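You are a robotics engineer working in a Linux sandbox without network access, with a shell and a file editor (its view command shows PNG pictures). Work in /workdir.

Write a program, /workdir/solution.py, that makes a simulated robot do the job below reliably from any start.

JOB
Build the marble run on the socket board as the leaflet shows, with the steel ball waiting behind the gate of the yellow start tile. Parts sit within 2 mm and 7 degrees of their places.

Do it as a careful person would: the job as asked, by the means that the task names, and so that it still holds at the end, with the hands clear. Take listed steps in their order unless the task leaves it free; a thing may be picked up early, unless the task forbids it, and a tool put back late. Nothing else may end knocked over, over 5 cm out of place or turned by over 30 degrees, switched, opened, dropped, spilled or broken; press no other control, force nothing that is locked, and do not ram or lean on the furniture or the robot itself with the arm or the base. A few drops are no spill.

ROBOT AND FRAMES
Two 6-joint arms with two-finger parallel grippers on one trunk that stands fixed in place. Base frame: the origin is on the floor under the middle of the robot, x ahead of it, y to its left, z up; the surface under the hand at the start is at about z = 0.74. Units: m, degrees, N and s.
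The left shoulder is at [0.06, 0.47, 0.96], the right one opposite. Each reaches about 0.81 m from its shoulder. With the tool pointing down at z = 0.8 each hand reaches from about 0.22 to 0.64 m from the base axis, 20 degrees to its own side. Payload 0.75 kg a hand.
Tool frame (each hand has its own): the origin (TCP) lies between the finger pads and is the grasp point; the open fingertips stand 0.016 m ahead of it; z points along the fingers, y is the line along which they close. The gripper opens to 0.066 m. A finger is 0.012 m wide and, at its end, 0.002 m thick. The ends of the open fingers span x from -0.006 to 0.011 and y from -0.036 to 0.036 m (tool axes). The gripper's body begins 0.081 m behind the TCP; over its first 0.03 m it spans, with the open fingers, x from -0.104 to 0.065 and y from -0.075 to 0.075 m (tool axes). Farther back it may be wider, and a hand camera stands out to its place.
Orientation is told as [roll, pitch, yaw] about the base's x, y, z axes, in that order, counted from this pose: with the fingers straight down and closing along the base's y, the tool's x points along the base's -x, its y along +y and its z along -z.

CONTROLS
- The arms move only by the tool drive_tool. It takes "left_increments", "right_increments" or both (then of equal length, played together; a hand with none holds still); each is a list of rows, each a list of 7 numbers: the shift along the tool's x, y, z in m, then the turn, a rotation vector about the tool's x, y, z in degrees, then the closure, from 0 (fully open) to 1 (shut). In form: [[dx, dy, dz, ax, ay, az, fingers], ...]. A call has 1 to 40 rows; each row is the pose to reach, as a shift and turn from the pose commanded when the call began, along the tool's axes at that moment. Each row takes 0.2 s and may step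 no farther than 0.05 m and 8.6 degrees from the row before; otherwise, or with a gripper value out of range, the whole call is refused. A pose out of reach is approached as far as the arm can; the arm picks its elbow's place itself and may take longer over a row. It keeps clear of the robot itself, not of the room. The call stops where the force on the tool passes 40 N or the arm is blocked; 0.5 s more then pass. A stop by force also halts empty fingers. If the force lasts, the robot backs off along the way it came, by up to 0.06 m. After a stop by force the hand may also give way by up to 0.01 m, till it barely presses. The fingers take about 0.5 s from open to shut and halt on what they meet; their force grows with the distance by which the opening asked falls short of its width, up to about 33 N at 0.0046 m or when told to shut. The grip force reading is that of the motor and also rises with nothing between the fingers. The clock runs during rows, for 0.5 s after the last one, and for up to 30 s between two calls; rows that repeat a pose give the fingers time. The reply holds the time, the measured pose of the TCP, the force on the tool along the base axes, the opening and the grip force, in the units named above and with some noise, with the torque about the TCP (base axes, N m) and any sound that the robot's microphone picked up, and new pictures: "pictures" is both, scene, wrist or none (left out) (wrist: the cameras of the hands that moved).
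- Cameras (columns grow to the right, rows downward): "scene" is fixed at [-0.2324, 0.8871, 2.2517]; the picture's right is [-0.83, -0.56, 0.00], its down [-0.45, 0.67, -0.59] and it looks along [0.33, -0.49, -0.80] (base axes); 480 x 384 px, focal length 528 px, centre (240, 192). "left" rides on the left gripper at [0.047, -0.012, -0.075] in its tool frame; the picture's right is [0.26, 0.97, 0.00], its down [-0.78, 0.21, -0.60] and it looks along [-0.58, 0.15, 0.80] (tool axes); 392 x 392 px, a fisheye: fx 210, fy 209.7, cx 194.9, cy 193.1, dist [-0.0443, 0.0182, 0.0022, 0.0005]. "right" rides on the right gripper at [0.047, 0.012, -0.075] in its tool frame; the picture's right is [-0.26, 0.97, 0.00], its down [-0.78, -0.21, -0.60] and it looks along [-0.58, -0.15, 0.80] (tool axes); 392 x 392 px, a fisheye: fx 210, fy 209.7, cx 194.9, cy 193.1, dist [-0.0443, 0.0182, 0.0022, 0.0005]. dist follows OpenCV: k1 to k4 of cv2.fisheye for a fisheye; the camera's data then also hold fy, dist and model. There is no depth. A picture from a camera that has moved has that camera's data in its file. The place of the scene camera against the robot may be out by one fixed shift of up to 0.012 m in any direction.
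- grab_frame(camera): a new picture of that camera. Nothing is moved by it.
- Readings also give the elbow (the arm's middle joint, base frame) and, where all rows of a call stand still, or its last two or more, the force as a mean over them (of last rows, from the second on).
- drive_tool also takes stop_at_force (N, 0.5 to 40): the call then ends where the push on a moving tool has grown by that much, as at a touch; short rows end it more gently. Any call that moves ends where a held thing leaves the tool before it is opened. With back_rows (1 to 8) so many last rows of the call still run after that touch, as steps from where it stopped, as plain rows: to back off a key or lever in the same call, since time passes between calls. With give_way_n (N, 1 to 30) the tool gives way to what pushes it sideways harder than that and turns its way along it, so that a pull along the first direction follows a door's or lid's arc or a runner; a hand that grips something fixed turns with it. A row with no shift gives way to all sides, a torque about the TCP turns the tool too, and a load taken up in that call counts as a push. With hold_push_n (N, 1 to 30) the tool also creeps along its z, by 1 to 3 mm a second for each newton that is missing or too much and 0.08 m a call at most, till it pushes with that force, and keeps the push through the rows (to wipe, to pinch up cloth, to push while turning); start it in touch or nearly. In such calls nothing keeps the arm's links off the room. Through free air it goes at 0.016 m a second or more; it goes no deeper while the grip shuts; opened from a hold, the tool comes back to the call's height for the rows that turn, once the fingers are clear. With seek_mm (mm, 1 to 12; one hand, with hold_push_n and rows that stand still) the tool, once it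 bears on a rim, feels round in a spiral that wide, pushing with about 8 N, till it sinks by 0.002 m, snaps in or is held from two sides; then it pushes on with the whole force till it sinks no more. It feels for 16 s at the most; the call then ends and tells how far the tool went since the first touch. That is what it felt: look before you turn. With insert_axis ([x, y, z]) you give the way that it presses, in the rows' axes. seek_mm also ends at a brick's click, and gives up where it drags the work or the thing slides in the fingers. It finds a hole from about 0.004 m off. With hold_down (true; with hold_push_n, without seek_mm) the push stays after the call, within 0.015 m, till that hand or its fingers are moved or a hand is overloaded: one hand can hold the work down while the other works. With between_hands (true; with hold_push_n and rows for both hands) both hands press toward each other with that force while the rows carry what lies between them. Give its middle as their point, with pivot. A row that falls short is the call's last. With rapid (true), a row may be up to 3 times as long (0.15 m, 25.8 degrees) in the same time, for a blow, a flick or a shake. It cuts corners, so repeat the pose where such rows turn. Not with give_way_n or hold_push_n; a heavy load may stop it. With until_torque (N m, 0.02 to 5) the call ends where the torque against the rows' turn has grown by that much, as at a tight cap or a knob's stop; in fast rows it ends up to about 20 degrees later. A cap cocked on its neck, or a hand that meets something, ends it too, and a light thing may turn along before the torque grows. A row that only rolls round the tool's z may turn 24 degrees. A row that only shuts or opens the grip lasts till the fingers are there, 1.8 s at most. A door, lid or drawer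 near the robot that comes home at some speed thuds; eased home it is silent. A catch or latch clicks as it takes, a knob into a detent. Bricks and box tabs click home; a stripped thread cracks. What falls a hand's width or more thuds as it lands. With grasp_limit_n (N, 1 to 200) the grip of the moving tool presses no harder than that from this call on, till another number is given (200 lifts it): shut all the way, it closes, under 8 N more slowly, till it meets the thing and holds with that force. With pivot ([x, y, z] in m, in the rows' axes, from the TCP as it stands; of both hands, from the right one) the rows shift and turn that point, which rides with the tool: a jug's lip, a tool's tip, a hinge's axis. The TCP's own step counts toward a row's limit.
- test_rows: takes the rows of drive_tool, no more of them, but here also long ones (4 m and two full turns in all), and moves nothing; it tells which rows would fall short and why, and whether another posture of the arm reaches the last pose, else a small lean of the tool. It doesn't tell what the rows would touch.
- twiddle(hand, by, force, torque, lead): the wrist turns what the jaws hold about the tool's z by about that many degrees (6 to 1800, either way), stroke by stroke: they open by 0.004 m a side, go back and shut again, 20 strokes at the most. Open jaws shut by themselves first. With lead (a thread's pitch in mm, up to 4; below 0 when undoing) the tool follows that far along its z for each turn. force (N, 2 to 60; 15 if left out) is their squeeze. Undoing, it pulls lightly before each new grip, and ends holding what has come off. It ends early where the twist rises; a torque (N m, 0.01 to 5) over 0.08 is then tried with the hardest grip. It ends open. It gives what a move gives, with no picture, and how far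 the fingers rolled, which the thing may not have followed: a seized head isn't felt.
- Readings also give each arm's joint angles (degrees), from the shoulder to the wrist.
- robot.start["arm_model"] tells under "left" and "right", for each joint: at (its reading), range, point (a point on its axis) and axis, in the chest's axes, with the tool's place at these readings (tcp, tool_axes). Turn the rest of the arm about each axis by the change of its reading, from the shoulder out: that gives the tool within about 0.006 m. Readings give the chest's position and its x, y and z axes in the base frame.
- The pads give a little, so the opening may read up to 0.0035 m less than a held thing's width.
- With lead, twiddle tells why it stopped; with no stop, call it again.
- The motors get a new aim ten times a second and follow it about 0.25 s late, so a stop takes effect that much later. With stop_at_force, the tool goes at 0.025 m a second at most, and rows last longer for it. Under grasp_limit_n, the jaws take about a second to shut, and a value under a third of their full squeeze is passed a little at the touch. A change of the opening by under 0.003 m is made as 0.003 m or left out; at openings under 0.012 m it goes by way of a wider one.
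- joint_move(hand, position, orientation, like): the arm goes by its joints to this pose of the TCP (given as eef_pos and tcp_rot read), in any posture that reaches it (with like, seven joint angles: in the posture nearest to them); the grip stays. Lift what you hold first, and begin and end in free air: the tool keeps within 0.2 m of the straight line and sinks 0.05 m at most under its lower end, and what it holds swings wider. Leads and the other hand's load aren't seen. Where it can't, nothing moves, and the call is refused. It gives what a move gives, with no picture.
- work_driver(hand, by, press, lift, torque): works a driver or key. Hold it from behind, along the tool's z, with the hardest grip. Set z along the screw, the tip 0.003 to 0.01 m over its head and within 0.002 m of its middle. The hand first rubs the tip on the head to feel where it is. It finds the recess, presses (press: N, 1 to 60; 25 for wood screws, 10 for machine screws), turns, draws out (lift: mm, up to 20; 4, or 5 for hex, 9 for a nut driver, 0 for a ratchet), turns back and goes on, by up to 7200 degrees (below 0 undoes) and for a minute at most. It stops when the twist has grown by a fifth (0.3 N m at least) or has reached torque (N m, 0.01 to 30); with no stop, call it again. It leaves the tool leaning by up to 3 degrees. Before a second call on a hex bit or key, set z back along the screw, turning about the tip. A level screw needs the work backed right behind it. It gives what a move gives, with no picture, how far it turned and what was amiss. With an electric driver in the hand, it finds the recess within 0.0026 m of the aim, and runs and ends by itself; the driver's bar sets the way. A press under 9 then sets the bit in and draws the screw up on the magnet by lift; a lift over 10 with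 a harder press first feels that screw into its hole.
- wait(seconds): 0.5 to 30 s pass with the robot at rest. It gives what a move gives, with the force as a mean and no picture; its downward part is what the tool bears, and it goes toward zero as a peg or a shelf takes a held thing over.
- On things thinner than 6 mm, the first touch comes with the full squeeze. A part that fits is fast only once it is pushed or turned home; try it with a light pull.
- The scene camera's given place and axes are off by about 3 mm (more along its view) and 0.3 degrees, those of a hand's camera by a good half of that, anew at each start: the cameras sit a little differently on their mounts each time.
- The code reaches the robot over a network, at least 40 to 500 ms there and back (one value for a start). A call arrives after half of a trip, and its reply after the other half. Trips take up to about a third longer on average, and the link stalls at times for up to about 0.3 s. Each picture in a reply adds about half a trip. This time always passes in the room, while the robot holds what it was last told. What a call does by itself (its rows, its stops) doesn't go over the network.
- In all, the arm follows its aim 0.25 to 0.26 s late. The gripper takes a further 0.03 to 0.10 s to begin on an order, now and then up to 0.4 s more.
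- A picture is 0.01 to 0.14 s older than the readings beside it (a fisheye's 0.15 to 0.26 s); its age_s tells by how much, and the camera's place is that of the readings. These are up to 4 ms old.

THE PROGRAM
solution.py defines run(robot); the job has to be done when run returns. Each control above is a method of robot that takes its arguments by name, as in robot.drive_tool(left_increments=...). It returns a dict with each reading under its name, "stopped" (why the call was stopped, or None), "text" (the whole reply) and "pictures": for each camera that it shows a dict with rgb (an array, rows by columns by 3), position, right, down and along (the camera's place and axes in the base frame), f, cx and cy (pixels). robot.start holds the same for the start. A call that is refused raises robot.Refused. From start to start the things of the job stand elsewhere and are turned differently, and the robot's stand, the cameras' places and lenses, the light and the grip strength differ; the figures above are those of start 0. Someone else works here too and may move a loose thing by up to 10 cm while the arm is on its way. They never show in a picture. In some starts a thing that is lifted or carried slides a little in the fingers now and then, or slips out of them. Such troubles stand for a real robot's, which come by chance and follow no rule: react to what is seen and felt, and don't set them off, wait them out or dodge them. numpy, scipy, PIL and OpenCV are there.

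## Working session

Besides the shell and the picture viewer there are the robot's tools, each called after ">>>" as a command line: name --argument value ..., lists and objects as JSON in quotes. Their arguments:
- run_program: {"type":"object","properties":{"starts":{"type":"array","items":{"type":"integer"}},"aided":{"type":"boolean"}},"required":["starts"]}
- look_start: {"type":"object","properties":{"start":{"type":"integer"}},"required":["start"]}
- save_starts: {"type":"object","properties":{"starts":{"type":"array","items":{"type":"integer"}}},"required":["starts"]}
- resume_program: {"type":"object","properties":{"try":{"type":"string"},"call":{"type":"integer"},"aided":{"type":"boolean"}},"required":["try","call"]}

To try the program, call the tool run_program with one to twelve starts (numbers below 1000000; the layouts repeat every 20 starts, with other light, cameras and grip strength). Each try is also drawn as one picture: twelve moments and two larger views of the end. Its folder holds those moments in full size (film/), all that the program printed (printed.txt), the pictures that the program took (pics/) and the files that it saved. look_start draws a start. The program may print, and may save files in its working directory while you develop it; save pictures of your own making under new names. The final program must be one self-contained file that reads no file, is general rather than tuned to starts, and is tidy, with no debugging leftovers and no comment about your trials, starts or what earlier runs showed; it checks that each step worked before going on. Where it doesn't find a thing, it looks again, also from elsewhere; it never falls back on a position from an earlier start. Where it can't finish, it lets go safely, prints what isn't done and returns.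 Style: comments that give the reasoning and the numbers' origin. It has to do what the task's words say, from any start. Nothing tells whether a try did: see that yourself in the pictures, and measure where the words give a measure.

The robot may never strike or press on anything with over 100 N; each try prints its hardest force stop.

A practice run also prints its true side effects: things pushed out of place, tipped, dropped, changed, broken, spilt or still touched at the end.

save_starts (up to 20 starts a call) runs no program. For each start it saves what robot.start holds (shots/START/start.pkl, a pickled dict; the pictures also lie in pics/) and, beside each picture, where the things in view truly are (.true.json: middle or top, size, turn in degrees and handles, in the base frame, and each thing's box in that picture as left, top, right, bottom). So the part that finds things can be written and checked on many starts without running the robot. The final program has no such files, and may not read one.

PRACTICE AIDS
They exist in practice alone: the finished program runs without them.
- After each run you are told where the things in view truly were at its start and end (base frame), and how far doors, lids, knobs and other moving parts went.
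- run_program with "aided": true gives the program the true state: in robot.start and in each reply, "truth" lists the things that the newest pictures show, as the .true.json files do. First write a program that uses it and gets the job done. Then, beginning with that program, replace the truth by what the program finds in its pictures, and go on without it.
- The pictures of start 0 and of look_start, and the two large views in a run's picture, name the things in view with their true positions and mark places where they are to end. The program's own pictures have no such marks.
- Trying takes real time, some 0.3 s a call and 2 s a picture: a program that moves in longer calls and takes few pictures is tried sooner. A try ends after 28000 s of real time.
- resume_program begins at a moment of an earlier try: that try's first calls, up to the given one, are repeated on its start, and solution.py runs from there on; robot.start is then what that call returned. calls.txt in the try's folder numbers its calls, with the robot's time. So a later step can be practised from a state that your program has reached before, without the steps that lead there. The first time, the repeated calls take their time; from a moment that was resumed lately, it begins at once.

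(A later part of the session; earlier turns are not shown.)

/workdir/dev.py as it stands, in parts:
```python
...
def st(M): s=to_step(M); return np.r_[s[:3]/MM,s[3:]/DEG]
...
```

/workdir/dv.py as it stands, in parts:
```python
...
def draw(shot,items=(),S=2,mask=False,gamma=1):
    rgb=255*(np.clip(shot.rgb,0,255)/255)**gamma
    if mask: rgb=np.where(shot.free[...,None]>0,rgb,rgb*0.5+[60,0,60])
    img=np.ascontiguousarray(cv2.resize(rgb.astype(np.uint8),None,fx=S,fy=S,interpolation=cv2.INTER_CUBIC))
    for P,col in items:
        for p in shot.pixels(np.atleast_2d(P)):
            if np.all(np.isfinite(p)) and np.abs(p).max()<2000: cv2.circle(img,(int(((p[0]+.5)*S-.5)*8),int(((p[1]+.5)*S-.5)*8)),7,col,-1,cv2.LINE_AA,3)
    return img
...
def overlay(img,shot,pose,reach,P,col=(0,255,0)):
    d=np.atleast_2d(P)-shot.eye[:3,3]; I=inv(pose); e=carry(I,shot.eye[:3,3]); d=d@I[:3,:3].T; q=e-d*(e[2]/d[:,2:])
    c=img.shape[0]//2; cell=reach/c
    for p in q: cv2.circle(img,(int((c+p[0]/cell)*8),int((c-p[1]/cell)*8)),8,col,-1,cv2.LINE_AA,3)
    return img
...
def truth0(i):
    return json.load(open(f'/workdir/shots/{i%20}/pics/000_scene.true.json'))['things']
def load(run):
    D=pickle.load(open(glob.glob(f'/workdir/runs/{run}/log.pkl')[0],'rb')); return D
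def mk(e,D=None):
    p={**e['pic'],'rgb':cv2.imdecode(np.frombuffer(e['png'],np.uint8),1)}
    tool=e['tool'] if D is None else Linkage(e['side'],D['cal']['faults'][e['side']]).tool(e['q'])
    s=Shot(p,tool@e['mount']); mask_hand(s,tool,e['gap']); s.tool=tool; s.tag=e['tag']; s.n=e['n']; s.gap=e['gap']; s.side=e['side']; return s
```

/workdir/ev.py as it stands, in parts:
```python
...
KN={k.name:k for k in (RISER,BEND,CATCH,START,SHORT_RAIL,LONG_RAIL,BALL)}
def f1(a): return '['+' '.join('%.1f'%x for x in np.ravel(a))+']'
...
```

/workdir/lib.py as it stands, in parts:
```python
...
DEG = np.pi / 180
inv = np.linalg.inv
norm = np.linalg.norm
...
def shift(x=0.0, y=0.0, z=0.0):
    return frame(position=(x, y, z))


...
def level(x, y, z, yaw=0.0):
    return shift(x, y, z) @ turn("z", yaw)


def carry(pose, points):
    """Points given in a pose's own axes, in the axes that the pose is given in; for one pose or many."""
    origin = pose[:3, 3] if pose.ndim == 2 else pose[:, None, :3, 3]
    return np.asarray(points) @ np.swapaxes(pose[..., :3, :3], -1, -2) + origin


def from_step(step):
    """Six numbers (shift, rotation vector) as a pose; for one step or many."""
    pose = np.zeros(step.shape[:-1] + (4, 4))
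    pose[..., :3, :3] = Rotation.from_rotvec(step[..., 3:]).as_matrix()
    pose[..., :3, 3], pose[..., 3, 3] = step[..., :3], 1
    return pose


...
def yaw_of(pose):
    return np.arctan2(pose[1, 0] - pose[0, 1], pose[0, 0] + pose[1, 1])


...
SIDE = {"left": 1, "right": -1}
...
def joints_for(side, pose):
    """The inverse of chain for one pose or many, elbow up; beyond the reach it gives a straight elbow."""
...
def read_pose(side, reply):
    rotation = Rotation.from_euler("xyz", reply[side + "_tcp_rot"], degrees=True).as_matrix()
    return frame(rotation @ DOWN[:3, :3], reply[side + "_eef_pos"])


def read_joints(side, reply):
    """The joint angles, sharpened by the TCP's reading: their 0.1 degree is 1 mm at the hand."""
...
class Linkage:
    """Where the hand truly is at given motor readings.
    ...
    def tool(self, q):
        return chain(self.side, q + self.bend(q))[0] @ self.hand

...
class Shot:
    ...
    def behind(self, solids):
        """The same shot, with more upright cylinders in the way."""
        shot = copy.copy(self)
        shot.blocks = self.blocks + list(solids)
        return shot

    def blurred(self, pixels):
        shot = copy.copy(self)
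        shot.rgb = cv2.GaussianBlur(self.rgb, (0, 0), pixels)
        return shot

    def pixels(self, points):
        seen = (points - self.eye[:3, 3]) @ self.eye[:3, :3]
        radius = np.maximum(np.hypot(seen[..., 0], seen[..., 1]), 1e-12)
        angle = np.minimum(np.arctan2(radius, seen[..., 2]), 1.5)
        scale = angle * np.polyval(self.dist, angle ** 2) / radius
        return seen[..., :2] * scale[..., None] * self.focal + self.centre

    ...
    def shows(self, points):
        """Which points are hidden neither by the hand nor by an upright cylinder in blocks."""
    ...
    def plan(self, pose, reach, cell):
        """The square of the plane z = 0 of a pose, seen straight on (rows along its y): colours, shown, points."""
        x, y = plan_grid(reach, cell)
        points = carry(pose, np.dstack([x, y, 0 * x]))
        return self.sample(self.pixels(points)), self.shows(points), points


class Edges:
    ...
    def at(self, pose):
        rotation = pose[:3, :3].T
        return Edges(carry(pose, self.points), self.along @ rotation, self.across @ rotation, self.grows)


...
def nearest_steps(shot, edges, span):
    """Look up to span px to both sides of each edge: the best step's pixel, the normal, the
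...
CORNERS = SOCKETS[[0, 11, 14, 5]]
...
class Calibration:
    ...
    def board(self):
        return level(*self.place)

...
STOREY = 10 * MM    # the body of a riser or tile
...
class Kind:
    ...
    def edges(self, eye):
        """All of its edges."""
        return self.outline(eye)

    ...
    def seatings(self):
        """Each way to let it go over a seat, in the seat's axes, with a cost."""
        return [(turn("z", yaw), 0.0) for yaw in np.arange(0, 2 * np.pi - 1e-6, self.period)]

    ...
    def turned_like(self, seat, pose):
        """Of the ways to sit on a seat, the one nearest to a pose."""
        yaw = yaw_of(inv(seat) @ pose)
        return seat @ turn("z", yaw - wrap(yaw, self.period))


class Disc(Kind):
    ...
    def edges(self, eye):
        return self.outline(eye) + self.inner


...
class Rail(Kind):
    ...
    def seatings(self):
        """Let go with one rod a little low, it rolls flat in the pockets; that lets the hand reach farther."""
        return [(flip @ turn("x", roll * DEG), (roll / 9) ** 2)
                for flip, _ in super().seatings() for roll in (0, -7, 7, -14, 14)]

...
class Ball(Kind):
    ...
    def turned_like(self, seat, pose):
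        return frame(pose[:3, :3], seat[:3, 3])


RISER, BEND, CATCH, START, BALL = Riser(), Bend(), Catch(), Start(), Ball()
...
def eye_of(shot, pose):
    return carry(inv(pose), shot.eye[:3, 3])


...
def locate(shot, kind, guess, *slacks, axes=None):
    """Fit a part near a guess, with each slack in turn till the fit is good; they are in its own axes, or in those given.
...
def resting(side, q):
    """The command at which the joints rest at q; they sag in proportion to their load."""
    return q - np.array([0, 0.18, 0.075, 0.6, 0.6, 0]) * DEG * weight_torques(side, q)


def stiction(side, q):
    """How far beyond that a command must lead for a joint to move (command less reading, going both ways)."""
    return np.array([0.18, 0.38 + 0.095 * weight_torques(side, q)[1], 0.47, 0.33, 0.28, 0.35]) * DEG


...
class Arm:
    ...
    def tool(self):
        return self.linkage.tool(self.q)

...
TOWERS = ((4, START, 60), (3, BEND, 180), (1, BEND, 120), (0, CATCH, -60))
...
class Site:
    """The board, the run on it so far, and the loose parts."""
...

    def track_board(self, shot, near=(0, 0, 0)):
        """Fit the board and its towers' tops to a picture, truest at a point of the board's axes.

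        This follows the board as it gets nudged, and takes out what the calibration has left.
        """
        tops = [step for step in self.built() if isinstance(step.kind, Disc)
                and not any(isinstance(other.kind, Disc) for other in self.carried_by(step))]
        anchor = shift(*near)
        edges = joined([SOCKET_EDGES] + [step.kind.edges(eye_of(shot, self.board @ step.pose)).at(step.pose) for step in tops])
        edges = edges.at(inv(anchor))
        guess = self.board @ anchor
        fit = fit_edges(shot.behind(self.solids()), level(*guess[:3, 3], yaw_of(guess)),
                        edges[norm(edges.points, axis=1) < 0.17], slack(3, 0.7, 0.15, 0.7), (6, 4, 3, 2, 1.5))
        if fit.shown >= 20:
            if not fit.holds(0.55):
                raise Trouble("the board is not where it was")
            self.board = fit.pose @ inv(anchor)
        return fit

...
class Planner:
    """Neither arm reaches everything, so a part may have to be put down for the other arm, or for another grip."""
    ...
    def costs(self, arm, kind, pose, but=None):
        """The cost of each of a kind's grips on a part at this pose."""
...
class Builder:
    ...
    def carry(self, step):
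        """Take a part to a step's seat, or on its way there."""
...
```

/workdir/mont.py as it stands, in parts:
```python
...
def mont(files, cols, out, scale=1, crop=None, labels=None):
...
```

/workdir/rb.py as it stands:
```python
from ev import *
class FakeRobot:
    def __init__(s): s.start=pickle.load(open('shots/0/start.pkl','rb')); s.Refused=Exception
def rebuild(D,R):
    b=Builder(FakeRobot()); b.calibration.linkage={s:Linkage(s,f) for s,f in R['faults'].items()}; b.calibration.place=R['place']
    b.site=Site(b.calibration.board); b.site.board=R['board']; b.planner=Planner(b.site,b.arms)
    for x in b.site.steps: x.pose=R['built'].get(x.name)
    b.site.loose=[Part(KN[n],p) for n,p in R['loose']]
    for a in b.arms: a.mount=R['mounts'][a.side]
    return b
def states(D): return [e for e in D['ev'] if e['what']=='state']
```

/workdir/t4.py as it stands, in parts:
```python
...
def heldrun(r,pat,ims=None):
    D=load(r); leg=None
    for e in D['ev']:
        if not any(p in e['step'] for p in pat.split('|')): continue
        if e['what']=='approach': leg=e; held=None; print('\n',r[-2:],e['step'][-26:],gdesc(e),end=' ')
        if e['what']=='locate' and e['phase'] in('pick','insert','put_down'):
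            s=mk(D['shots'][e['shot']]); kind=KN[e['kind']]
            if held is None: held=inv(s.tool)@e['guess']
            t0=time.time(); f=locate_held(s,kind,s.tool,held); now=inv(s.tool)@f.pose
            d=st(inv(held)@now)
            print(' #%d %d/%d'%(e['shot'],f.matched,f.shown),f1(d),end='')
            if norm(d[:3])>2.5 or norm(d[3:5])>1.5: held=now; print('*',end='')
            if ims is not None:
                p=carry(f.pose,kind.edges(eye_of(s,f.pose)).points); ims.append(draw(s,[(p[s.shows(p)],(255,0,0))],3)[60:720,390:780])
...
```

```bash
cd /workdir && python3 ev.py 015_start46 'rail|ball|bend' | cut -c1-2600
```

```text
== the white bend tile of tower 2 t=445: #83 appr 80/85 [-1.9 -0.5 -0.7 -0.3 0.6 0.5]; 
  LEG R15 final c0.4 n=301; LU1; #84 pick 73/79 [-0.0 0.2 -0.3 0.3 0.2 -0.0]; gap 58.8 held[0.0 0.1 -0.5 0.0 0.1 -0.0]
   #85 inse 73/79 [-0.2 0.0 -0.3 -0.7 1.2 1.1]; B 130/132; LU1; #86 inse 75/79 [-0.1 -0.0 -0.1 0.8 -1.1 -1.1]; B 106/106; B 167/167; #87 chec 84/86 [-0.2 -0.7 0.7 0.2 -0.3 -1.3]; CHECK True [-0.2 -0.7 0.7 0.2 -0.3 -1.3] 
== the white bend tile of tower 3 t=520: #96 appr 71/71 [0.7 -0.1 1.2 0.5 0.1 0.3]; 
  LEG R0 relay c5.1 n=352; LU3; #97 pick 60/61 [0.3 -0.5 -0.0 0.3 -0.4 -0.0]; gap 58.8 held[1.9 -3.3 -0.9 0.0 -1.0 -0.0]
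   #98 put_ 60/61 [0.0 -0.0 -0.2 0.1 -0.0 0.0]; #99 appr 66/67 [0.2 -0.3 0.9 -0.7 -0.2 -0.1]; 
  LEG L5 final c0.1 n=372; #100 pick 58/61 [-0.2 0.1 -0.2 0.8 0.2 -0.2]; gap 58.5 held[-0.5 -0.4 0.1 0.6 0.1 -0.4]
   #101 inse 56/65 [-0.2 -0.2 0.4 -0.5 -0.3 -0.1]; B 280/283; LU7; #102 inse 55/61 [-0.1 0.0 -0.0 -0.0 0.7 0.2]; B 247/263; LU0; #103 inse 55/61 [0.0 0.2 -0.2 -0.1 -0.5 -0.0]; B 269/282; B 316/323; #104 chec 67/67 [-0.6 -0.2 0.8 -0.7 0.2 0.5]; CHECK True [-0.6 -0.2 0.8 -0.7 0.2 0.5] 
== the rail from tower 1 to 2 t=588: #105 appr 74/76 [0.6 0.1 1.6 -0.7 -1.2 0.4]; 
  LEG R11 final c1.2 n=399; #106 pick 48/63 [-0.3 0.3 1.1 -0.9 0.0 0.1]; gap 12.2 held[-0.4 0.2 0.5 -0.8 0.0 0.1]
   #107 inse 50/68 [0.2 -0.4 -1.4 2.8 -1.5 0.3]; B 126/131; #107 trac 77/81 [0.1 0.2 -0.1 -0.0 0.0 0.2]; #107 trac 32/33 [-0.2 0.1 0.0 -0.0 0.0 0.0]; LU2; #108 inse 44/67 [0.1 -0.2 -0.0 1.0 0.8 -0.0]; B 180/201; #108 trac 80/84 [0.2 0.1 0.0 0.0 0.0 0.7]; #108 trac 45/45 [-0.2 0.1 0.1 -0.0 0.0 0.0]; B 238/247; #109 trac 90/95 [0.0 0.1 0.0 -0.0 0.0 0.1]; #109 trac 53/55 [-0.1 -0.0 0.0 -0.0 0.0 -0.1]; #109 chec 43/53 [-1.4 0.7 1.7 0.9 -0.6 1.0]; CHECK True [-1.4 0.7 1.7 0.9 -0.6 1.0] 
== the rail from tower 2 to 3 t=614: #110 appr 82/104 [0.7 -0.8 0.4 -0.7 0.1 -0.0]; 
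  LEG R35 final c3.1 n=416; #111 pick 63/77 [-0.8 0.2 1.3 -1.5 0.3 -0.4]; gap 12.2 held[-0.2 0.2 1.2 -1.6 0.1 -0.4]
   #112 inse 55/75 [-2.2 0.4 0.9 -1.4 0.5 0.1]; B 193/219; #112 trac 42/47 [0.0 0.1 0.1 0.0 -0.0 0.1]; #112 trac 25/25 [-0.0 0.1 -0.0 -0.0 -0.0 -0.1]; LU2; #113 inse 49/79 [-1.3 0.4 1.2 -0.5 -0.9 -0.2]; B 187/210; #113 trac 33/44 [0.1 0.2 0.1 0.0 0.0 -0.6]; #113 trac 39/41 [0.0 -0.0 -0.0 -0.0 -0.0 -0.1]; LU2; #114 inse 45/79 [1.1 0.2 -0.1 0.1 -1.4 -0.2]; TROUBLE(n=432) the long track rail is not seen in the fingers; #124 appr 77/104 [0.9 -0.3 0.8 -0.0 0.1 0.2]; 
  LEG R40 final c3.2 n=460; LU1; #125 pick 53/77 [-1.4 0.3 0.7 -1.9 0.2 -0.1]; gap 12.2 held[-1.1 0.3 0.1 -1.8 0.2 -0.1]
   #126 inse 51/77 [-1.6 0.4 0.5 0.0 0.4 0.3]; B 175/177; #126 trac 29/31 [0.2 -0.1 0.0 0.0 -0.0 -0.4]; #126 trac 16/17 [-0.0 -0.0 0.0 0.0 0.0 -0.0]; LU1; #127 inse 44/78 [-0.3 0.2 0.6 0.6 -1.4 0.0]; TROUBLE(n=472) the long track rail is not seen in the fingers; #137 appr 86/104 [0.4 -0.3 0.6 0.4 0.2 0.0]; 
  LEG R40 final c3.2 n=500; LU1; #138 pick 58/78 [-1.1 0.3 1.6 -2.0 0.3 -0.3]; gap 12.2 held[-0.8 0.2 0.6 -2.0 0.2 -0.3]
   #139 inse 49/77 [-1.0 0.3 0.3 -0.5 0.1 0.1]; B 175/176; #139 trac 28/33 [-0.1 0.0 0.1 -0.0 0.0 -0.2]; #139 trac 12/17 [0.0 -0.0 0.0 -0.0 0.0 0.1]; LU1; #140 inse 47/79 [-0.7 0.4 0.6 1.2 -1.2 -0.0]; B 181/211; #140 trac 29/36 [0.0 -0.0 0.1 -0.0 0.0 -1.7]; #140 trac 37/43 [0.4 0.8 -0.0 -0.0 0.0 6.6]; LU12!; #141 inse 49/79 [0.2 0.2 0.1 -0.6 -0.2 -0.1]; B 185/212; #141 trac 31/36 [0.0 -0.2 0.1 -0.0 0.0 -1.6]; #141 trac 39/44 [0.1 -0.1 0.0 -0.0 0.0 0.1]; LU1; #142 inse 48/79 [-0.4 0.2 0.1 1.6 -0.2 -0.1]; B 188/203; #142 trac 30/36 [0.0 -0.1 0.1 0.0 0.0 -1.0]; #142 trac 41/44 [0.1 -0.1 0.0 0.0 0.0 -0.0]; B 245/255; #143 trac 26/30 [-0.2 0.1 0.1 -0.0 0.0 -1.4];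 #143 trac 60/63 [0.2 -0.1 0.0 -0.0 0.0 0.1]; #143 chec 64/85 [2.0 -0.3 0.9 1.6 -1.1 0.7]; CHECK True [2.0 -0.3 0.9 1.6 -1.1 0.7] 
== the rail from tower 3 to 4 t=843: #144 appr 65/76 [0.1 -0.4 1.6 0.7 -0.9 0.2]; 
  LEG R5 relay c6.1 n=536; #145 pick 56/62 [0.2 0.2 -0.0 1.1 -0.8 0.1]; gap 12.2 held[0.7 0.2 -1.0 1.1 -0.8 0.1]
   #146 put_ 51/63 [-0.1 0.1 -0.2 -0.2 0.8 -0.0]; #147 appr 65/76 [0.2 -0.5 -0.1 -0.9 1.3 -0.1]; 
  LEG L10 final c0.6 n=551; #148 pick 58/63 [0.0 0.0 0.9 0.8 0.9 -0.2]; gap 12.2 held[-0.5 0.0 -1.4 0.7 1.0 -0.2]
   #149 inse 40/63 [0.5 0.2 0.7 1.0 -0.1 -0.1]; B 178/181; #149 trac 20/21 [0.0 0.0 0.0 0.0 -0.0 -0.0]; #149 trac 57/59 [0.1 0.0 -0.1 0.0 -0.0 -0.0]; LU6; #150 inse 49/63 [-0.7 0.1 -0.9 -0.8 0.1 -0.1]; B 166/183; #150 trac 33/39 [1.9 0.7 0.1 0.0 -0.0 1.2]; #150 trac 55/55 [0.0 -0.0 -0.1 0.0 -0.0 0.1]; LU1; #151 inse 47/63 [-0.0 0.0 -0.3 -0.8 1.0 -0.3]; B 182/189; #151 trac 41/42 [0.0 -0.0 0.0 0.0 0.0 -0.2]; #151 trac 56/58 [0.0 -0.0 -0.1 0.0 -0.0 0.3]; LU12!; #152 inse 49/63 [0.3 0.2 0.8 -1.1 -1.8 -0.2]; B 142/147; #152 trac 42/42 [0.1 0.4 0.0 -0.0 -0.0 -3.9]; #152 trac 56/56 [0.0 -0.0 -0.1 0.0 -0.0 -0.1]; LU8; #153 inse 49/63 [-0.4 0.1 -0.5 0.1 0.6 -0.1]; B 163/169; #153 trac 40/41 [0.0 -0.0 -0.0 0.0 0.0 -0.2]; #153 trac 57/57 [-0.0 -0.0 -0.1 0.0 -0.0 0.2]; B 201/225; #154 trac 56/59 [0.1 0.1 0.1 0.0 -0.0 -1.0]; #154 trac 54/58 [-0.1 -0.0 -0.1 0.0 -0.0 0.8]; #154 chec 58/66 [0.2 -0.4 -0.1 0.1 0.6 0.1]; CHECK True [0.2 -0.4 -0.1 0.1 0.6 0.1] 
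== the ball behind the gate t=933: #155 appr 17/24 [4.4 -1.7 0.0 0.0 0.0 0.0]; #156 appr 16/24 [-0.1 2.1 -0.0 -0.0 0.0 -0.0]; 
  LEG R30 final c1.3 n=610; LU0; gap 11.1 held[-0.1 -0.7 -1.0 -0.1 0.1 -0.2]
   B 153/155; #158 trac 82/85 [-0.0 0.1 -0.1 -0.0 0.0 -0.1]; LU2; B 178/186; #159 trac 68/73 [-0.1 -0.0 -0.0 -0.0 0.0 -0.0]; B 224/237; #160 trac 90/96 [0.0 0.1 -0.0 -0.0 0.0 0.0]; #160 chec 13/24 [-1.0 -1.4 0.0 -0.0 -0.0 0.0]; CHECK False [nan nan nan nan nan nan] B 164/179; #161 trac 81/90 [0.1 -0.1 -0.1 0.0 -0.0 -0.1]; #161 chec 17/24 [-1.7 -0.5 0.0 0.0 -0.0 0.0]; CHECK True [-1.7 -0.5 0.0 -0.0 0.0 -0.0] B 190/196; #162 trac 93/96 [0.0 0.0 -0.0 -0.0 0.0 0.0]; #162 chec 19/24 [-1.7 0.1 0.0 -0.0 -0.0 0.0]; CHECK True [-1.7 0.1 0.0 -0.0 -0.0 -0.0] B 195/218; #163 trac 63/69 [-0.0 -0.0 0.1 -0.0 -0.0 -0.8]; #163 trac 62/62 [-0.2 -0.1 -0.1 0.0 0.0 0.4]; #163 chec 57/68 [-0.4 -0.3 0.4 -1.1 -1.4 0.2]; CHECK True [-0.4 -0.3 0.4 -1.1 -1.4 0.2] B 213/224; #164 trac 35/35 [-0.4 -0.2 0.0 -0.0 0.0 -1.9]; #164 trac 66/67 [0.2 -0.1 0.0 -0.0 0.0 -0.2]; #164 chec 80/96 [0.5 -0.6 0.9 -1.3 0.1 0.4]; CHECK True [0.5 -0.6 0.9 -1.3 0.1 0.4] B 188/218; #165 trac 56/58 [0.0 0.1 -0.0 0.0 0.0 0.2]; #165 trac 57/59 [0.0 0.1 0.1 -0.0 0.1 -0.8]; #165 chec 46/60 [0.2 0.0 0.5 0.1 0.6 0.5]; CHECK True [0.2 0.0 0.5 0.1 0.6 0.5]
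```

```bash
cd /workdir && export OMP_NUM_THREADS=1 OPENBLAS_NUM_THREADS=1 && cat > a3.py <<'E'
# a3.py RUN tower k,k,..: a tile seen straight on, in the axes of its nominal place
from rb import *
D=load(sys.argv[1]); tw=int(sys.argv[2]); ims=[]
cnt,kind,yaw=TOWERS[tw-1]; nominal=level(*CORNERS[tw-1][:2],cnt*STOREY,yaw*DEG)
for k in map(int,sys.argv[3].split(',')):
    s=mk(D['shots'][k]); B=[e for e in D['ev'] if e['what']=='track_board' and e['shot']==k][-1]
    pose=B['board']@nominal@shift(z=STOREY); reach=0.042
    im=plan(s,pose,reach,0.28e-3,grid=0)
    overlay(im,s,pose,reach,carry(B['board']@nominal,kind.inner.points),(255,0,0))
    later=[e for e in D['ev'] if 'built' in e and e['shot']>k]; later=later[0] if later else B
    own=[p for n,p in later['built'].items() if 'tile of tower %d'%tw in n]
    cv2.putText(im,'%d %.1f'%(k,yaw_of(inv(nominal)@own[0])/DEG if own else 0),(5,20),0,0.6,(255,0,0),2); ims.append(im)
mont(ims,5,'v/a.png')
E
timeout 200 python3 a3.py 015_start46 3 104,113,139,140,141,143,150,152,154,165 && echo ok
```

```text
ok
```

View /workdir/v/a.png

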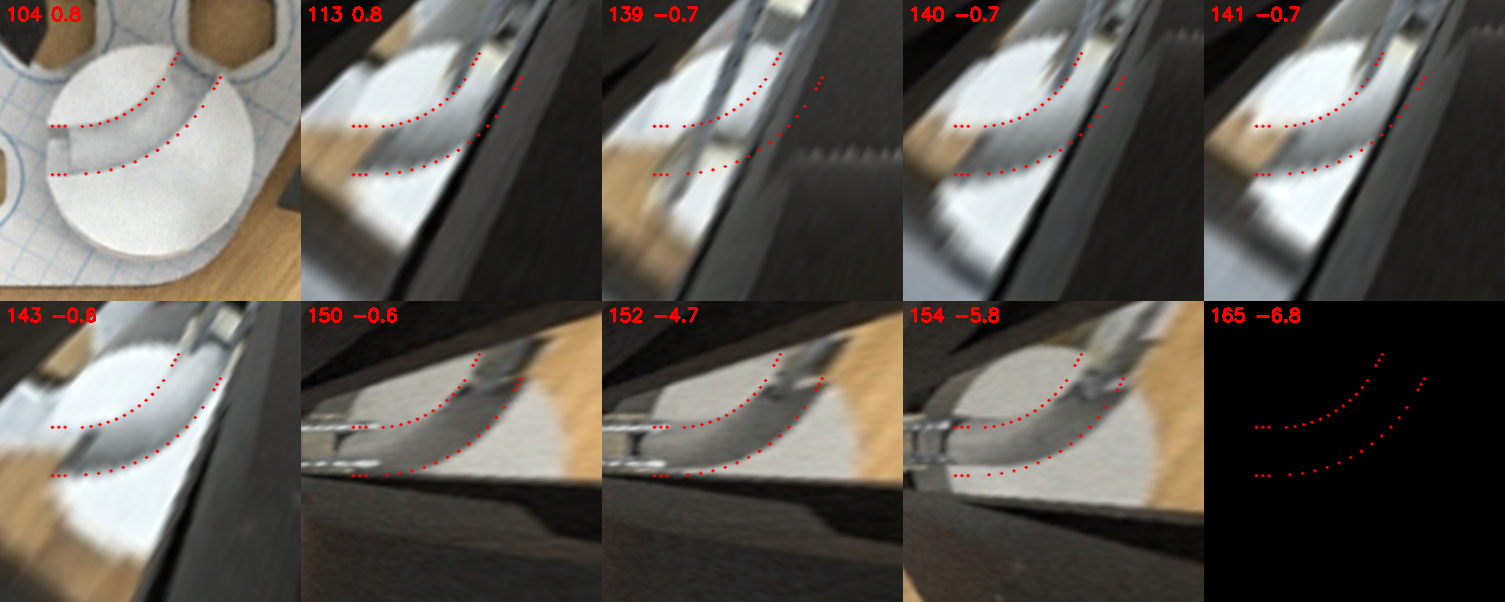

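```bash
cd /workdir && export OMP_NUM_THREADS=1 OPENBLAS_NUM_THREADS=1 && cat > t18.py <<'E'
# t18.py RUN first_shot last_shot: the held part against its seat, call by call
from rb import *
D=load(sys.argv[1]); k0,k1=int(sys.argv[2]),int(sys.argv[3]); R=states(D)[0]
side=D['shots'][k0]['side']; L=Linkage(side,R['faults'][side]); held=seat=None
evs=[e for e in D['ev'] if k0<=e['shot']<=k1]
for n,name,tag,k,o in D['log']:
    if not D['shots'][k0]['n']<=n<=D['shots'][k1]['n']: continue
    if name=='grab_frame':
        i=[i for i,s in enumerate(D['shots']) if s['n']==n][0]
        f=[e for e in evs if e['shot']==i and e['what']=='locate' and e['phase'] in('insert','check')]
        seat=[e for e in evs if e['shot']==i and e['what']=='track_seat'][0]['seat']
        if f: held=inv(D['shots'][i]['tool'])@f[0]['fit'][0]; kind=KN[f[0]['kind']]; P=f[0]['fit'][0]
        print('shot',i,f1(st(inv(kind.turned_like(seat,P))@P))); continue
    q=read_joints(side,o); P=L.tool(q)@held
    print(' ',n,len(k.get(side+'_increments',[])),f1(st(inv(kind.turned_like(seat,P))@P)),'q',' '.join('%.2f'%x for x in q/DEG),'F',o[side+'_force'])
E
timeout 200 python3 t18.py 015_start46 149 154; timeout 200 python3 t18.py 015_start46 139 143
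```

```text
shot 149 [-1.4 1.4 23.6 1.0 -0.1 0.1]
  561 4 [-1.2 1.4 10.3 0.3 -0.0 0.1] q -25.42 44.32 76.33 -16.54 66.73 124.87 F [-11.0, 5.2, -1.6]
  562 3 [-1.1 -2.3 10.7 -0.8 -0.0 -0.2] q -25.40 44.30 76.31 -17.14 65.96 125.58 F [1.4, -2.4, -0.8]
  563 2 [0.1 -1.6 10.7 -0.6 -0.3 -0.2] q -25.39 44.30 76.29 -16.79 65.96 125.47 F [7.3, -3.6, -2.3]
  564 2 [-1.1 -2.8 10.8 -0.9 -0.0 0.0] q -25.40 44.29 76.31 -17.25 65.85 125.45 F [6.0, -2.7, -1.1]
  565 2 [-0.5 -1.1 10.7 -0.5 -0.2 -0.2] q -25.40 44.26 76.36 -16.81 66.08 125.47 F [-4.7, 1.7, -3.1]
  566 2 [-0.2 -3.1 10.9 -1.1 -0.3 -0.0] q -25.39 44.22 76.38 -17.10 65.56 125.49 F [9.9, -5.4, -3.3]
  567 2 [-0.7 -2.0 10.4 -0.8 -0.2 -0.1] q -25.41 44.25 76.46 -17.02 65.75 125.47 F [2.3, -0.5, -1.7]
  568 4 [-0.7 -1.3 8.9 -0.6 -0.1 -0.0] q -25.39 44.40 76.50 -17.05 65.74 125.46 F [4.7, -2.5, 0.9]
shot 150 [-1.0 -1.6 7.4 -1.7 -0.3 0.0]
  570 3 [-1.0 -2.3 9.9 -2.0 -0.5 -0.1] q -25.39 44.11 76.52 -17.04 65.76 125.57 F [7.1, -3.0, -1.5]
  571 2 [-0.2 -1.7 9.9 -1.8 -0.7 -0.2] q -25.37 44.09 76.53 -16.80 65.77 125.58 F [1.8, -1.9, -1.1]
  572 4 [-0.5 -0.2 5.8 -1.4 -0.4 -0.1] q -25.37 44.57 76.54 -16.83 65.84 125.55 F [6.0, -2.6, 0.2]
shot 151 [-0.8 0.5 5.7 -2.0 0.8 -0.3]
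  574 3 [-0.7 -0.7 9.4 -2.4 0.6 -0.4] q -25.36 44.12 76.57 -16.81 65.81 125.60 F [5.2, -2.3, -2.0]
  575 2 [-0.4 -0.7 7.7 -2.6 0.4 -0.3] q -25.37 44.11 76.96 -16.88 65.18 125.66 F [8.0, -4.3, -2.0]
  576 2 [-0.9 -0.2 7.9 -2.5 0.5 -0.2] q -25.36 44.11 76.93 -16.91 65.38 125.62 F [2.0, 0.9, -0.9]
  577 2 [0.0 -1.6 7.8 -2.9 0.3 -0.4] q -25.37 44.10 76.94 -16.91 64.94 125.86 F [7.3, -3.8, -2.5]
  578 3 [-0.5 -0.1 7.0 -2.1 -0.4 -0.4] q -25.74 44.09 76.94 -15.90 65.13 124.93 F [-6.7, 3.7, -1.4]
  579 2 [-0.5 -1.3 7.1 -2.4 -0.4 -0.3] q -25.75 44.08 76.94 -16.09 64.86 124.97 F [8.6, -3.5, -1.5]
  580 2 [-0.6 -1.3 7.0 -2.4 -0.4 -0.3] q -25.75 44.09 76.96 -16.09 64.86 124.97 F [6.4, -3.1, -1.7]
  581 2 [-0.5 -1.3 7.1 -2.4 -0.4 -0.2] q -25.76 44.08 76.96 -16.05 64.82 124.86 F [3.5, -1.5, -1.7]
  582 2 [-0.5 -1.3 7.1 -2.4 -0.4 -0.2] q -25.76 44.06 76.99 -16.05 64.79 124.86 F [5.8, -2.8, -0.9]
  583 2 [-0.6 -1.3 7.1 -2.4 -0.4 -0.2] q -25.77 44.03 77.03 -16.05 64.76 124.86 F [0.3, -0.1, -1.4]
  584 2 [-0.6 -1.3 7.2 -2.4 -0.4 -0.2] q -25.77 44.02 77.02 -16.04 64.76 124.86 F [0.8, -0.3, -1.7]
  585 2 [-0.6 -1.4 7.2 -2.4 -0.4 -0.2] q -25.78 44.04 76.98 -16.04 64.79 124.85 F [-0.5, 0.0, -1.1]
  586 2 [-0.2 -1.9 7.4 -2.6 -0.5 -0.2] q -25.76 44.01 77.01 -16.05 64.61 124.86 F [3.9, -1.7, -1.0]
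  587 3 [-0.5 -1.1 6.1 -2.3 -0.4 -0.2] q -25.78 44.17 76.98 -16.01 64.76 124.86 F [-12.6, 5.4, 0.1]
shot 152 [0.4 -0.6 7.4 -3.1 -1.9 -2.0]
  589 3 [0.5 -1.9 10.0 -3.2 -1.8 -2.1] q -25.75 44.15 76.45 -16.04 65.32 124.86 F [-12.0, 5.3, -1.0]
  590 3 [-1.4 0.2 10.2 0.2 -0.1 0.0] q -25.74 46.13 72.84 -15.72 70.33 121.69 F [-5.5, 3.0, 0.1]
  591 3 [-1.8 -1.8 10.6 -0.4 -0.0 -0.3] q -25.75 46.10 72.82 -16.05 69.97 122.18 F [-0.1, 0.3, -0.6]
  592 2 [-1.5 -1.9 10.6 -0.4 -0.1 -0.2] q -25.74 46.09 72.81 -16.01 69.94 122.07 F [-6.6, 2.3, -1.2]
  593 2 [-1.2 -1.6 10.8 -0.3 -0.2 -0.1] q -25.74 46.06 72.80 -15.89 69.98 121.95 F [-10.5, 5.4, -1.1]
  594 2 [-0.7 -3.3 11.0 -0.7 -0.4 -0.1] q -25.77 46.06 72.73 -15.91 69.62 121.98 F [9.1, -3.3, -1.5]
  595 2 [0.0 -1.7 10.9 -0.3 -0.5 0.1] q -25.74 46.07 72.75 -15.60 69.87 121.64 F [0.1, 0.5, -0.7]
  596 2 [-1.1 -2.4 11.0 -0.5 -0.2 -0.2] q -25.77 46.06 72.76 -15.89 69.83 121.98 F [0.2, -0.3, -1.7]
  597 2 [-0.8 -2.0 11.1 -0.3 -0.3 -0.0] q -25.75 46.07 72.73 -15.81 69.94 121.77 F [-0.3, 0.5, -1.6]
  598 2 [-0.7 -2.2 11.2 -0.3 -0.4 -0.2] q -25.78 46.06 72.69 -15.72 69.94 121.89 F [0.4, -0.2, -1.0]
  599 4 [-0.8 -0.1 5.4 0.4 0.0 -0.1] q -25.77 46.87 72.45 -15.70 70.26 121.86 F [-5.4, 2.7, 0.0]
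shot 153 [-1.4 0.4 4.5 0.4 0.3 0.0]
  601 2 [-1.7 0.9 5.1 0.6 0.4 -0.1] q -25.79 46.86 72.37 -15.65 70.55 121.89 F [-14.3, 5.8, -0.9]
  602 5 [-4.1 1.4 26.1 0.8 0.2 0.1] q -25.78 44.83 71.75 -15.14 73.17 120.78 F [0.2, 0.4, -1.7]
shot 154 [0.2 -0.4 -0.1 0.1 0.6 0.1]
shot 139 [-4.9 -0.7 24.3 -7.6 0.2 0.4]
  509 4 [-1.9 0.7 8.0 -6.7 0.1 0.1] q 48.08 58.87 48.74 27.60 47.49 -64.20 F [-6.6, -6.9, -1.9]
  510 3 [-0.6 -1.6 11.9 -7.3 -0.3 0.0] q 48.10 58.86 48.27 27.62 47.27 -64.39 F [13.2, 14.6, -1.6]
  511 4 [-0.5 -1.0 6.4 -7.0 -0.0 -0.1] q 48.12 59.34 48.24 27.52 47.15 -64.18 F [1.1, 0.6, -1.9]
shot 140 [-1.0 -0.9 6.9 -6.0 -1.3 -0.2]
  513 3 [-0.5 -0.2 7.2 -6.0 -1.4 -0.1] q 48.16 59.25 48.42 27.71 47.04 -64.38 F [13.7, 16.8, -3.2]
  514 2 [-0.9 -0.5 7.5 -6.2 -1.3 0.0] q 48.15 59.23 48.34 27.51 47.13 -64.38 F [-11.0, -10.6, -1.2]
  515 2 [-0.6 -0.3 8.2 -6.1 -1.4 0.0] q 48.16 59.23 48.27 27.62 47.20 -64.40 F [6.1, 7.7, -1.6]
  516 2 [-0.5 -0.2 8.3 -6.2 -1.4 0.1] q 48.15 59.21 48.30 27.69 47.19 -64.57 F [6.1, 7.8, -1.0]
  517 2 [-1.6 -0.8 7.3 -6.1 -1.1 -0.1] q 48.14 59.24 48.27 27.23 47.27 -64.06 F [-4.3, -5.0, -1.9]
  518 3 [-0.1 -0.7 8.9 -6.4 -1.6 0.2] q 48.15 59.23 48.23 27.84 47.07 -64.83 F [5.0, 7.0, -1.4]
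  519 2 [-0.8 -1.2 9.2 -6.3 -1.4 -0.0] q 48.14 59.21 48.10 27.45 47.25 -64.31 F [-10.8, -11.0, -2.3]
  520 2 [-0.6 -1.3 9.6 -6.3 -1.5 -0.0] q 48.14 59.22 48.04 27.50 47.23 -64.36 F [-9.8, -9.4, -0.7]
  521 2 [-0.6 -1.6 10.0 -6.3 -1.5 -0.0] q 48.13 59.20 48.02 27.54 47.23 -64.37 F [-8.0, -9.3, -1.1]
  522 2 [-0.4 -1.2 10.3 -6.4 -1.5 0.1] q 48.14 59.17 48.05 27.61 47.25 -64.57 F [0.6, 1.4, -1.1]
  523 2 [-0.2 -1.1 10.0 -6.3 -1.6 0.1] q 48.14 59.16 48.15 27.74 47.14 -64.58 F [-2.0, -2.6, -2.2]
  524 2 [-0.9 -1.7 9.9 -6.5 -1.3 0.1] q 48.14 59.18 48.03 27.33 47.24 -64.48 F [-1.1, -1.5, -1.2]
  525 2 [-0.1 -1.0 10.7 -6.3 -1.7 0.2] q 48.10 59.18 48.02 27.93 47.32 -64.78 F [-8.5, -8.5, -1.1]
  526 4 [-0.2 -0.6 6.3 -6.0 -1.4 0.1] q 48.13 59.61 47.85 27.67 47.37 -64.47 F [1.3, 1.2, 0.3]
shot 141 [0.2 -0.7 5.9 -6.6 -1.6 -0.0]
  528 3 [0.4 -0.8 7.3 -6.6 -1.8 0.0] q 48.13 59.57 47.72 27.75 47.50 -64.46 F [1.4, 0.5, -1.6]
  529 3 [-0.6 -0.5 6.7 -6.5 -1.4 0.2] q 48.10 59.57 47.64 27.45 47.85 -64.42 F [-1.8, -1.9, 0.0]
  530 3 [-0.9 0.5 4.9 -6.5 -1.3 0.3] q 48.13 59.56 47.94 27.42 47.76 -64.51 F [0.8, -0.3, -1.2]
shot 142 [-1.4 0.5 5.0 -4.9 -1.5 0.3]
  532 2 [-1.0 0.7 5.4 -4.9 -1.6 0.3] q 48.14 59.55 47.94 27.57 47.74 -64.64 F [6.9, 6.7, -1.9]
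  533 5 [-4.0 1.4 26.9 -4.7 -1.7 0.5] q 48.12 57.69 47.39 27.01 50.05 -63.48 F [-1.0, -0.5, -0.4]
shot 143 [2.0 -0.3 0.9 1.6 -1.1 0.7]
```

```bash
cd /workdir && export OMP_NUM_THREADS=1 OPENBLAS_NUM_THREADS=1 && cat > t19.py <<'E'
# how far the joints fall short of their targets
from ev import *
def calls(D):
    cmd={};q={}
    for n,name,tag,k,o in D['log']:
        if name=='joint_move':
            s=k['hand']; cmd[s]=read_pose(s,{s+'_tcp_rot':k['orientation'],s+'_eef_pos':k['position']})
        if name=='drive_tool':
            s='left' if 'left_increments' in k else 'right'; rows=np.array(k[s+'_increments'])
            if s in cmd:
                P=cmd[s]@from_step(rows[:,:6]*[1,1,1,DEG,DEG,DEG]); cmd[s]=P[-1]; Q=joints_for(s,P)
                if s in q: yield n,tag,s,q[s],Q,read_joints(s,o)
        if 'left_eef_pos' in o or 'right_eef_pos' in o:
            for s in SIDE:
                if s+'_eef_pos' in o: q[s]=read_joints(s,o)
if __name__=='__main__':
  for r in sys.argv[1:]:
    D=load(r); E={}
    for n,tag,s,q0,Q,q1 in calls(D):
        if len(Q)<3 or len(Q)==40 or np.abs(Q[-2]-Q[-3]).max()>1e-6: continue
        t=Q[-1].copy()
        for _ in range(3): t=t+Q[-1]-resting(s,t)
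        lead=(Q[-2]-Q[-1])/stiction(s,t)
        for j in range(6):
            if abs(lead[j])>0.9:
                step=abs(t[j]-q0[j])/DEG
                E.setdefault((s,j,int(np.sign(lead[j])),'small' if step<1.5 else 'big'),[]).append((t[j]-q1[j])/DEG*np.sign(lead[j]))
    print(r)
    for s in SIDE:
        for sz in ('small','big'):
            print(' ',s[0],sz.ljust(5),' | '.join(' '.join('%5.2f±%.2f'%(np.median(E.get((s,j,d,sz),[np.nan])),np.std(E.get((s,j,d,sz),[np.nan]))) for d in (1,-1)) for j in range(6)))
E
timeout 300 python3 t19.py 015_start46 015_start47 010_start20 010_start25 010_start26 2>/dev/null
```

```text
015_start46
  l small  0.02±0.06  0.04±0.05 |  0.10±0.20  0.06±0.10 | -0.07±0.22  0.08±0.22 | -0.14±0.13 -0.09±0.19 | -0.29±0.20 -0.03±0.20 | -0.05±0.20 -0.07±0.16
  l big   -0.03±0.10  0.00±0.11 |  0.03±0.19  0.06±0.20 |  0.02±0.31  0.13±0.33 | -0.03±0.13 -0.10±0.17 | -0.07±0.19  0.09±0.20 | -0.16±0.22 -0.00±0.20
  r small  0.03±0.12  0.00±0.05 |  0.04±0.16  0.15±0.15 | -0.11±0.30 -0.04±0.25 | -0.11±0.17 -0.07±0.19 | -0.18±0.25  0.10±0.21 | -0.06±0.19 -0.11±0.22
  r big   -0.03±0.10 -0.04±0.10 |  0.06±0.21  0.20±0.20 | -0.08±0.33  0.01±0.42 | -0.01±0.22 -0.05±0.18 | -0.02±0.24  0.10±0.20 | -0.10±0.28 -0.06±0.19
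015_start47
  l small -0.03±0.12  0.18±0.13 |  0.00±0.16  0.13±0.09 | -0.09±0.34 -0.05±0.25 | -0.05±0.17 -0.08±0.14 | -0.19±0.15  0.03±0.24 | -0.14±0.20 -0.06±0.23
  l big   -0.01±0.16  0.02±0.12 |  0.07±0.27  0.18±0.25 |  0.05±0.29  0.05±0.38 |  0.00±0.15 -0.15±0.15 | -0.06±0.24 -0.04±0.22 | -0.21±0.24 -0.04±0.24
  r small  0.07±0.04 -0.01±0.09 |  0.06±0.17  0.03±0.14 |  0.03±0.40 -0.03±0.23 | -0.06±0.16 -0.10±0.09 | -0.28±0.18  0.05±0.20 | -0.06±0.20 -0.02±0.20
  r big   -0.08±0.10 -0.02±0.12 |  0.14±0.22  0.23±0.21 | -0.06±0.25 -0.01±0.41 | -0.04±0.18 -0.06±0.17 | -0.09±0.21  0.03±0.22 | -0.09±0.22 -0.01±0.22
010_start20
  l small  0.02±0.15  0.03±0.13 |  0.16±0.20  0.14±0.26 | -0.15±0.11 -0.01±0.25 | -0.13±0.16 -0.17±0.15 |  0.15±0.18 -0.02±0.26 | -0.25±0.19 -0.09±0.28
  l big   -0.04±0.15 -0.09±0.19 |  0.12±0.26  0.34±0.27 | -0.05±0.38  0.03±0.51 | -0.14±0.13 -0.16±0.14 | -0.07±0.29 -0.04±0.27 | -0.22±0.21 -0.12±0.24
  r small  0.05±0.14  0.11±0.12 |  0.10±0.12  0.13±0.06 |  0.08±0.23  0.02±0.26 | -0.11±0.16 -0.07±0.18 | -0.07±0.32 -0.01±0.32 | -0.03±0.21 -0.17±0.23
  r big   -0.02±0.19  0.00±0.13 |  0.03±0.35  0.26±0.32 |  0.04±0.39  0.02±0.62 | -0.14±0.13 -0.08±0.14 | -0.14±0.31 -0.02±0.30 | -0.07±0.26 -0.21±0.26
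010_start25
  l small  0.06±0.09  0.07±0.07 |  0.10±0.16  0.17±0.00 | -0.02±0.14 -0.10±0.19 | -0.14±0.15 -0.14±0.19 | -0.01±0.31 -0.04±0.13 | -0.09±0.22 -0.03±0.19
  l big    0.02±0.10  0.01±0.14 |  0.17±0.21  0.31±0.23 | -0.06±0.20 -0.02±0.33 | -0.08±0.13 -0.08±0.13 | -0.14±0.22  0.05±0.22 | -0.09±0.18 -0.02±0.20
  r small -0.07±0.03 -0.05±0.05 |  0.10±0.12   nan±nan | -0.10±0.26 -0.14±0.12 | -0.12±0.13 -0.13±0.12 |  0.01±0.28  0.08±0.23 | -0.09±0.10 -0.10±0.13
  r big    0.03±0.16 -0.01±0.12 |  0.12±0.20  0.38±0.18 | -0.03±0.23 -0.03±0.37 | -0.08±0.12 -0.03±0.13 | -0.04±0.23 -0.03±0.21 |  0.12±0.25 -0.09±0.18
010_start26
  l small  0.01±0.11 -0.09±0.08 |  0.05±0.15 -0.13±0.20 |  0.08±0.20 -0.04±0.28 | -0.14±0.11 -0.08±0.16 | -0.14±0.12  0.02±0.24 | -0.07±0.22 -0.06±0.20
  l big    0.00±0.13 -0.01±0.12 | -0.01±0.23  0.19±0.21 |  0.15±0.27 -0.01±0.32 | -0.12±0.17 -0.13±0.13 | -0.10±0.21  0.05±0.23 | -0.11±0.22 -0.11±0.20
  r small  0.04±0.11  0.07±0.08 |  0.05±0.18  0.16±0.17 |  0.01±0.50 -0.02±0.41 | -0.09±0.17 -0.10±0.25 | -0.15±0.29 -0.04±0.21 | -0.03±0.23 -0.11±0.20
  r big   -0.00±0.13 -0.01±0.11 |  0.15±0.91  0.30±0.22 | -0.03±0.39  0.09±0.62 | -0.08±0.14 -0.09±0.16 | -0.00±0.38  0.02±0.22 |  0.03±0.25 -0.09±0.23
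```

```bash
cd /workdir && export OMP_NUM_THREADS=1 OPENBLAS_NUM_THREADS=1 && cat > t20.py <<'E'
# for every layout: each arm's best grip at each seat
from rb import *
def desc(tool,arm):
    z=tool[:3,2]; return '%s%2.0f'%(arm.side[0].upper(),np.degrees(np.arccos(-z[2])))
for i in range(20):
    T=[t for t in truth0(i) if 'board' in t['name']][0]
    b=Builder(FakeRobot()); b.site=S=Site(level(T['centre'][0],T['centre'][1],0.756,T['yaw']*DEG)); b.planner=P=Planner(S,b.arms)
    out=[]
    for x in S.steps:
        seat=S.board@x.seat()
        if x.kind is not RISER:
            o=[]
            for arm in b.arms:
                ways=x.kind.seatings()[:1] if x.kind is BALL else x.kind.seatings()
                C=np.array([P.costs(arm,x.kind,shift(z=x.kind.drop)@seat@w)+e for w,e in ways]); w,g=np.unravel_index(np.argmin(C),C.shape)
                o.append(desc(seat@ways[w][0]@x.kind.grips[g],arm)+'/%.1f'%C.min() if np.isfinite(C.min()) else '   -   ')
            out.append((x.name,' '.join(o)))
        x.pose=x.seat()
    out=dict(out)
    print('%2d'%i,f1(np.r_[T['centre'][:2]]*100),T['yaw'],' | '.join(v for k,v in sorted(out.items()) if 'rail' in k or 'ball' in k))
E
timeout 500 python3 t20.py
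```

```text
 0 [48.9 2.6] -94.0    -    L 0/0.0 |    -    L 4/0.0 | R40/1.3 L28/1.6 | R 9/0.0 L43/5.3
 1 [54.1 -1.2] -91.0    -    L 0/0.0 |    -    L16/0.3 | R40/2.3 L45/5.3 | R14/0.0    -   
 2 [55.6 0.5] -87.0    -    L 0/0.0 |    -    L11/0.2 | R47/4.0 L45/4.9 | R19/0.1    -   
 3 [55.7 11.0] -95.0    -    L 0/0.0 |    -    L 1/0.1 |    -    L26/2.0 | R39/0.6 L36/2.9
 4 [49.5 9.7] -96.0    -    L 0/0.0 |    -    L 9/0.0 | R51/4.0 L17/0.8 | R19/0.1 L26/1.6
 5 [44.2 0.1] -101.0 R45/2.5 L 0/0.0 | R41/6.0 L 4/0.0 | R19/0.2 L28/1.3 | R 9/0.0 L37/3.3
 6 [49.8 9.3] 99.0 R35/0.7    -    | R24/1.0 L39/0.6 | R32/1.9 L 9/0.0 |    -    L 9/0.0
 7 [50.5 2.9] -93.0    -    L 0/0.0 |    -    L 1/0.1 | R42/2.0 L29/1.9 | R 9/0.0 L43/5.9
 8 [51.2 7.2] -87.0    -    L 0/0.0 |    -    L 9/0.0 | R46/5.3 L26/1.1 | R19/0.1 L35/3.9
 9 [45.5 -2.9] -89.0 R35/0.7 L 0/0.0 | R32/3.4 L 4/0.1 | R29/0.3 L31/1.6 | R 9/0.0    -   
10 [52.0 4.1] -89.0    -    L 0/0.0 |    -    L 1/0.1 | R49/3.2 L32/1.9 | R14/0.0    -   
11 [45.0 0.4] -94.0 R45/1.7 L 0/0.0 |    -    L 4/0.0 | R29/0.4 L26/1.1 | R 9/0.0 L39/5.1
12 [44.7 5.9] -86.0    -    L 0/0.0 |    -    L 9/0.0 | R40/1.6 L16/0.3 | R 9/0.0 L28/2.3
13 [45.0 -2.0] -92.0 R40/0.9 L 0/0.0 | R39/4.6 L 4/0.0 | R29/0.3 L28/1.5 | R 9/0.0    -   
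14 [54.8 0.7] -86.0    -    L 0/0.0 |    -    L11/0.2 | R47/3.6 L43/4.1 | R19/0.1    -   
15 [43.9 1.3] -89.0 R45/1.4 L 0/0.0 | R39/5.9 L 9/0.0 | R29/0.6 L21/0.7 | R 9/0.0 L33/4.4
16 [47.3 10.4] -89.0    -    L 0/0.0 |    -    L 9/0.0 | R49/4.0 L11/0.3 | R19/0.1 L22/1.6
17 [49.3 -1.3] -104.0    -    L 0/0.0 |    -    L11/0.2 | R34/0.5 L33/3.2 | R 9/0.0    -   
18 [44.2 8.2] -84.0    -    L 0/0.0 |    -    L 9/0.0 | R42/2.2 L 6/0.2 | R14/0.0 L24/1.7
19 [46.1 2.4] -92.0    -    L 0/0.0 |    -    L 9/0.0 | R34/0.8 L26/1.0 | R 9/0.0 L35/4.0
```

```bash
cd /workdir && export OMP_NUM_THREADS=1 OPENBLAS_NUM_THREADS=1 && cat > a4.py <<'E'
# a4.py RUN:k,k RUN:k: a refitted rail, matching points green and others red; cropped to the rail
from ev import *
def refit(D,k):
    e=[e for e in D['ev'] if e['shot']==k and e['what']=='locate' and 'rail' in e['kind']][-1]
    s=mk(D['shots'][k]).behind(e['blocks']); kind=KN[e['kind']]
    return s,kind,e,locate(s,kind,e['guess'],*e['args'],**e['kw'])
if __name__=='__main__':
    ims=[]
    for a in sys.argv[1:]:
        D=load(a.split(':')[0])
        for k in map(int,a.split(':')[1].split(',')):
            s,kind,e,f=refit(D,k); P=f.pose
            E=kind.edges(eye_of(s,P)).at(P); E=E[s.shows(E.points)]
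            sb=s.blurred(kind.blur*s.focal[0]/norm(eye_of(s,P)))
            found,normal,height,_=nearest_steps(sb,E,1.5); ok=(np.abs(((found-s.pixels(E.points))*normal).sum(1))<0.8)&(height>3)
            S=3; im=draw(s,[(E.points[ok],(0,255,0)),(E.points[~ok],(255,0,0))],S,gamma=0.7)
            px=s.pixels(E.points); c=((px.min(0)+px.max(0))/2).astype(int); x0=np.clip(c[0]-55,0,392-110); y0=np.clip(c[1]-135,0,392-270)
            im=np.ascontiguousarray(im[y0*S:(y0+270)*S,x0*S:(x0+110)*S]); cv2.putText(im,'%d %d/%d'%(k,f.matched,f.shown),(5,20),0,0.7,(255,255,0),2); ims.append(im)
    mont(ims,len(ims),'v/a.png')
E
python3 ev.py 015_start47 'rail from tower 2' | cut -c1-900; timeout 200 python3 a4.py 015_start46:111,112,114,127 && echo ok
```

```text
== the rail from tower 2 to 3 t=497: #98 appr 83/100 [-1.1 0.3 -0.2 1.7 0.1 -0.2]; 
  LEG R30 final c3.0 n=335; #99 pick 59/79 [-0.4 0.2 0.6 -0.3 0.5 -0.1]; gap 12.2 held[-0.5 0.2 -0.1 -0.2 0.6 -0.2]
   #100 inse 48/79 [-1.8 0.4 1.0 -0.5 0.4 0.1]; B 178/193; #100 trac 10/10 [-0.0 -0.1 -0.0 0.0 -0.0 0.0]; #100 trac 32/36 [0.1 0.1 0.1 -0.0 -0.0 -0.0]; LU1; #101 inse 47/78 [-0.5 0.5 0.5 -4.3 0.9 0.2]; B 142/158; #101 trac 24/24 [0.0 0.0 0.1 -0.0 -0.0 0.0]; #101 trac 37/41 [0.0 -0.0 0.1 -0.0 -0.0 -0.1]; LU4; #102 inse 51/79 [-0.3 0.3 -0.1 -1.4 -1.1 0.1]; B 156/175; #102 trac 21/21 [0.0 0.1 0.0 -0.0 0.0 0.0]; #102 trac 37/41 [-0.1 0.1 0.0 -0.0 -0.0 -1.0]; LU2; #103 inse 49/79 [1.4 0.3 -0.6 -2.6 0.3 0.2]; B 156/175; #103 trac 35/35 [0.0 -0.0 0.1 -0.0 0.0 0.0]; #103 trac 39/45 [0.1 0.2 0.1 -0.0 -0.0 -1.5]; LU4; #104 inse 53/80 [1.1 0.0 -0.8 0.6 -0.6 -0.0]; B 178/196; #104 trac 38/38 [0.0 -0.1 0.1 -0.0 0.0 0.1]; #104 trac 39/48 [-0.0 0.1 0.1 -0.0 -0.0 0.1]; B 238/254; #105 trac 55/58 [0.0 -0.0 0.1 -0.0 -0.0 0.1]; #105 trac 41/42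 [0.0 0.2 0.1 -0.0 -0.1 0.7]; #105 chec 72/91 [-0.2 -0.7 0.6 -2.
ok
```

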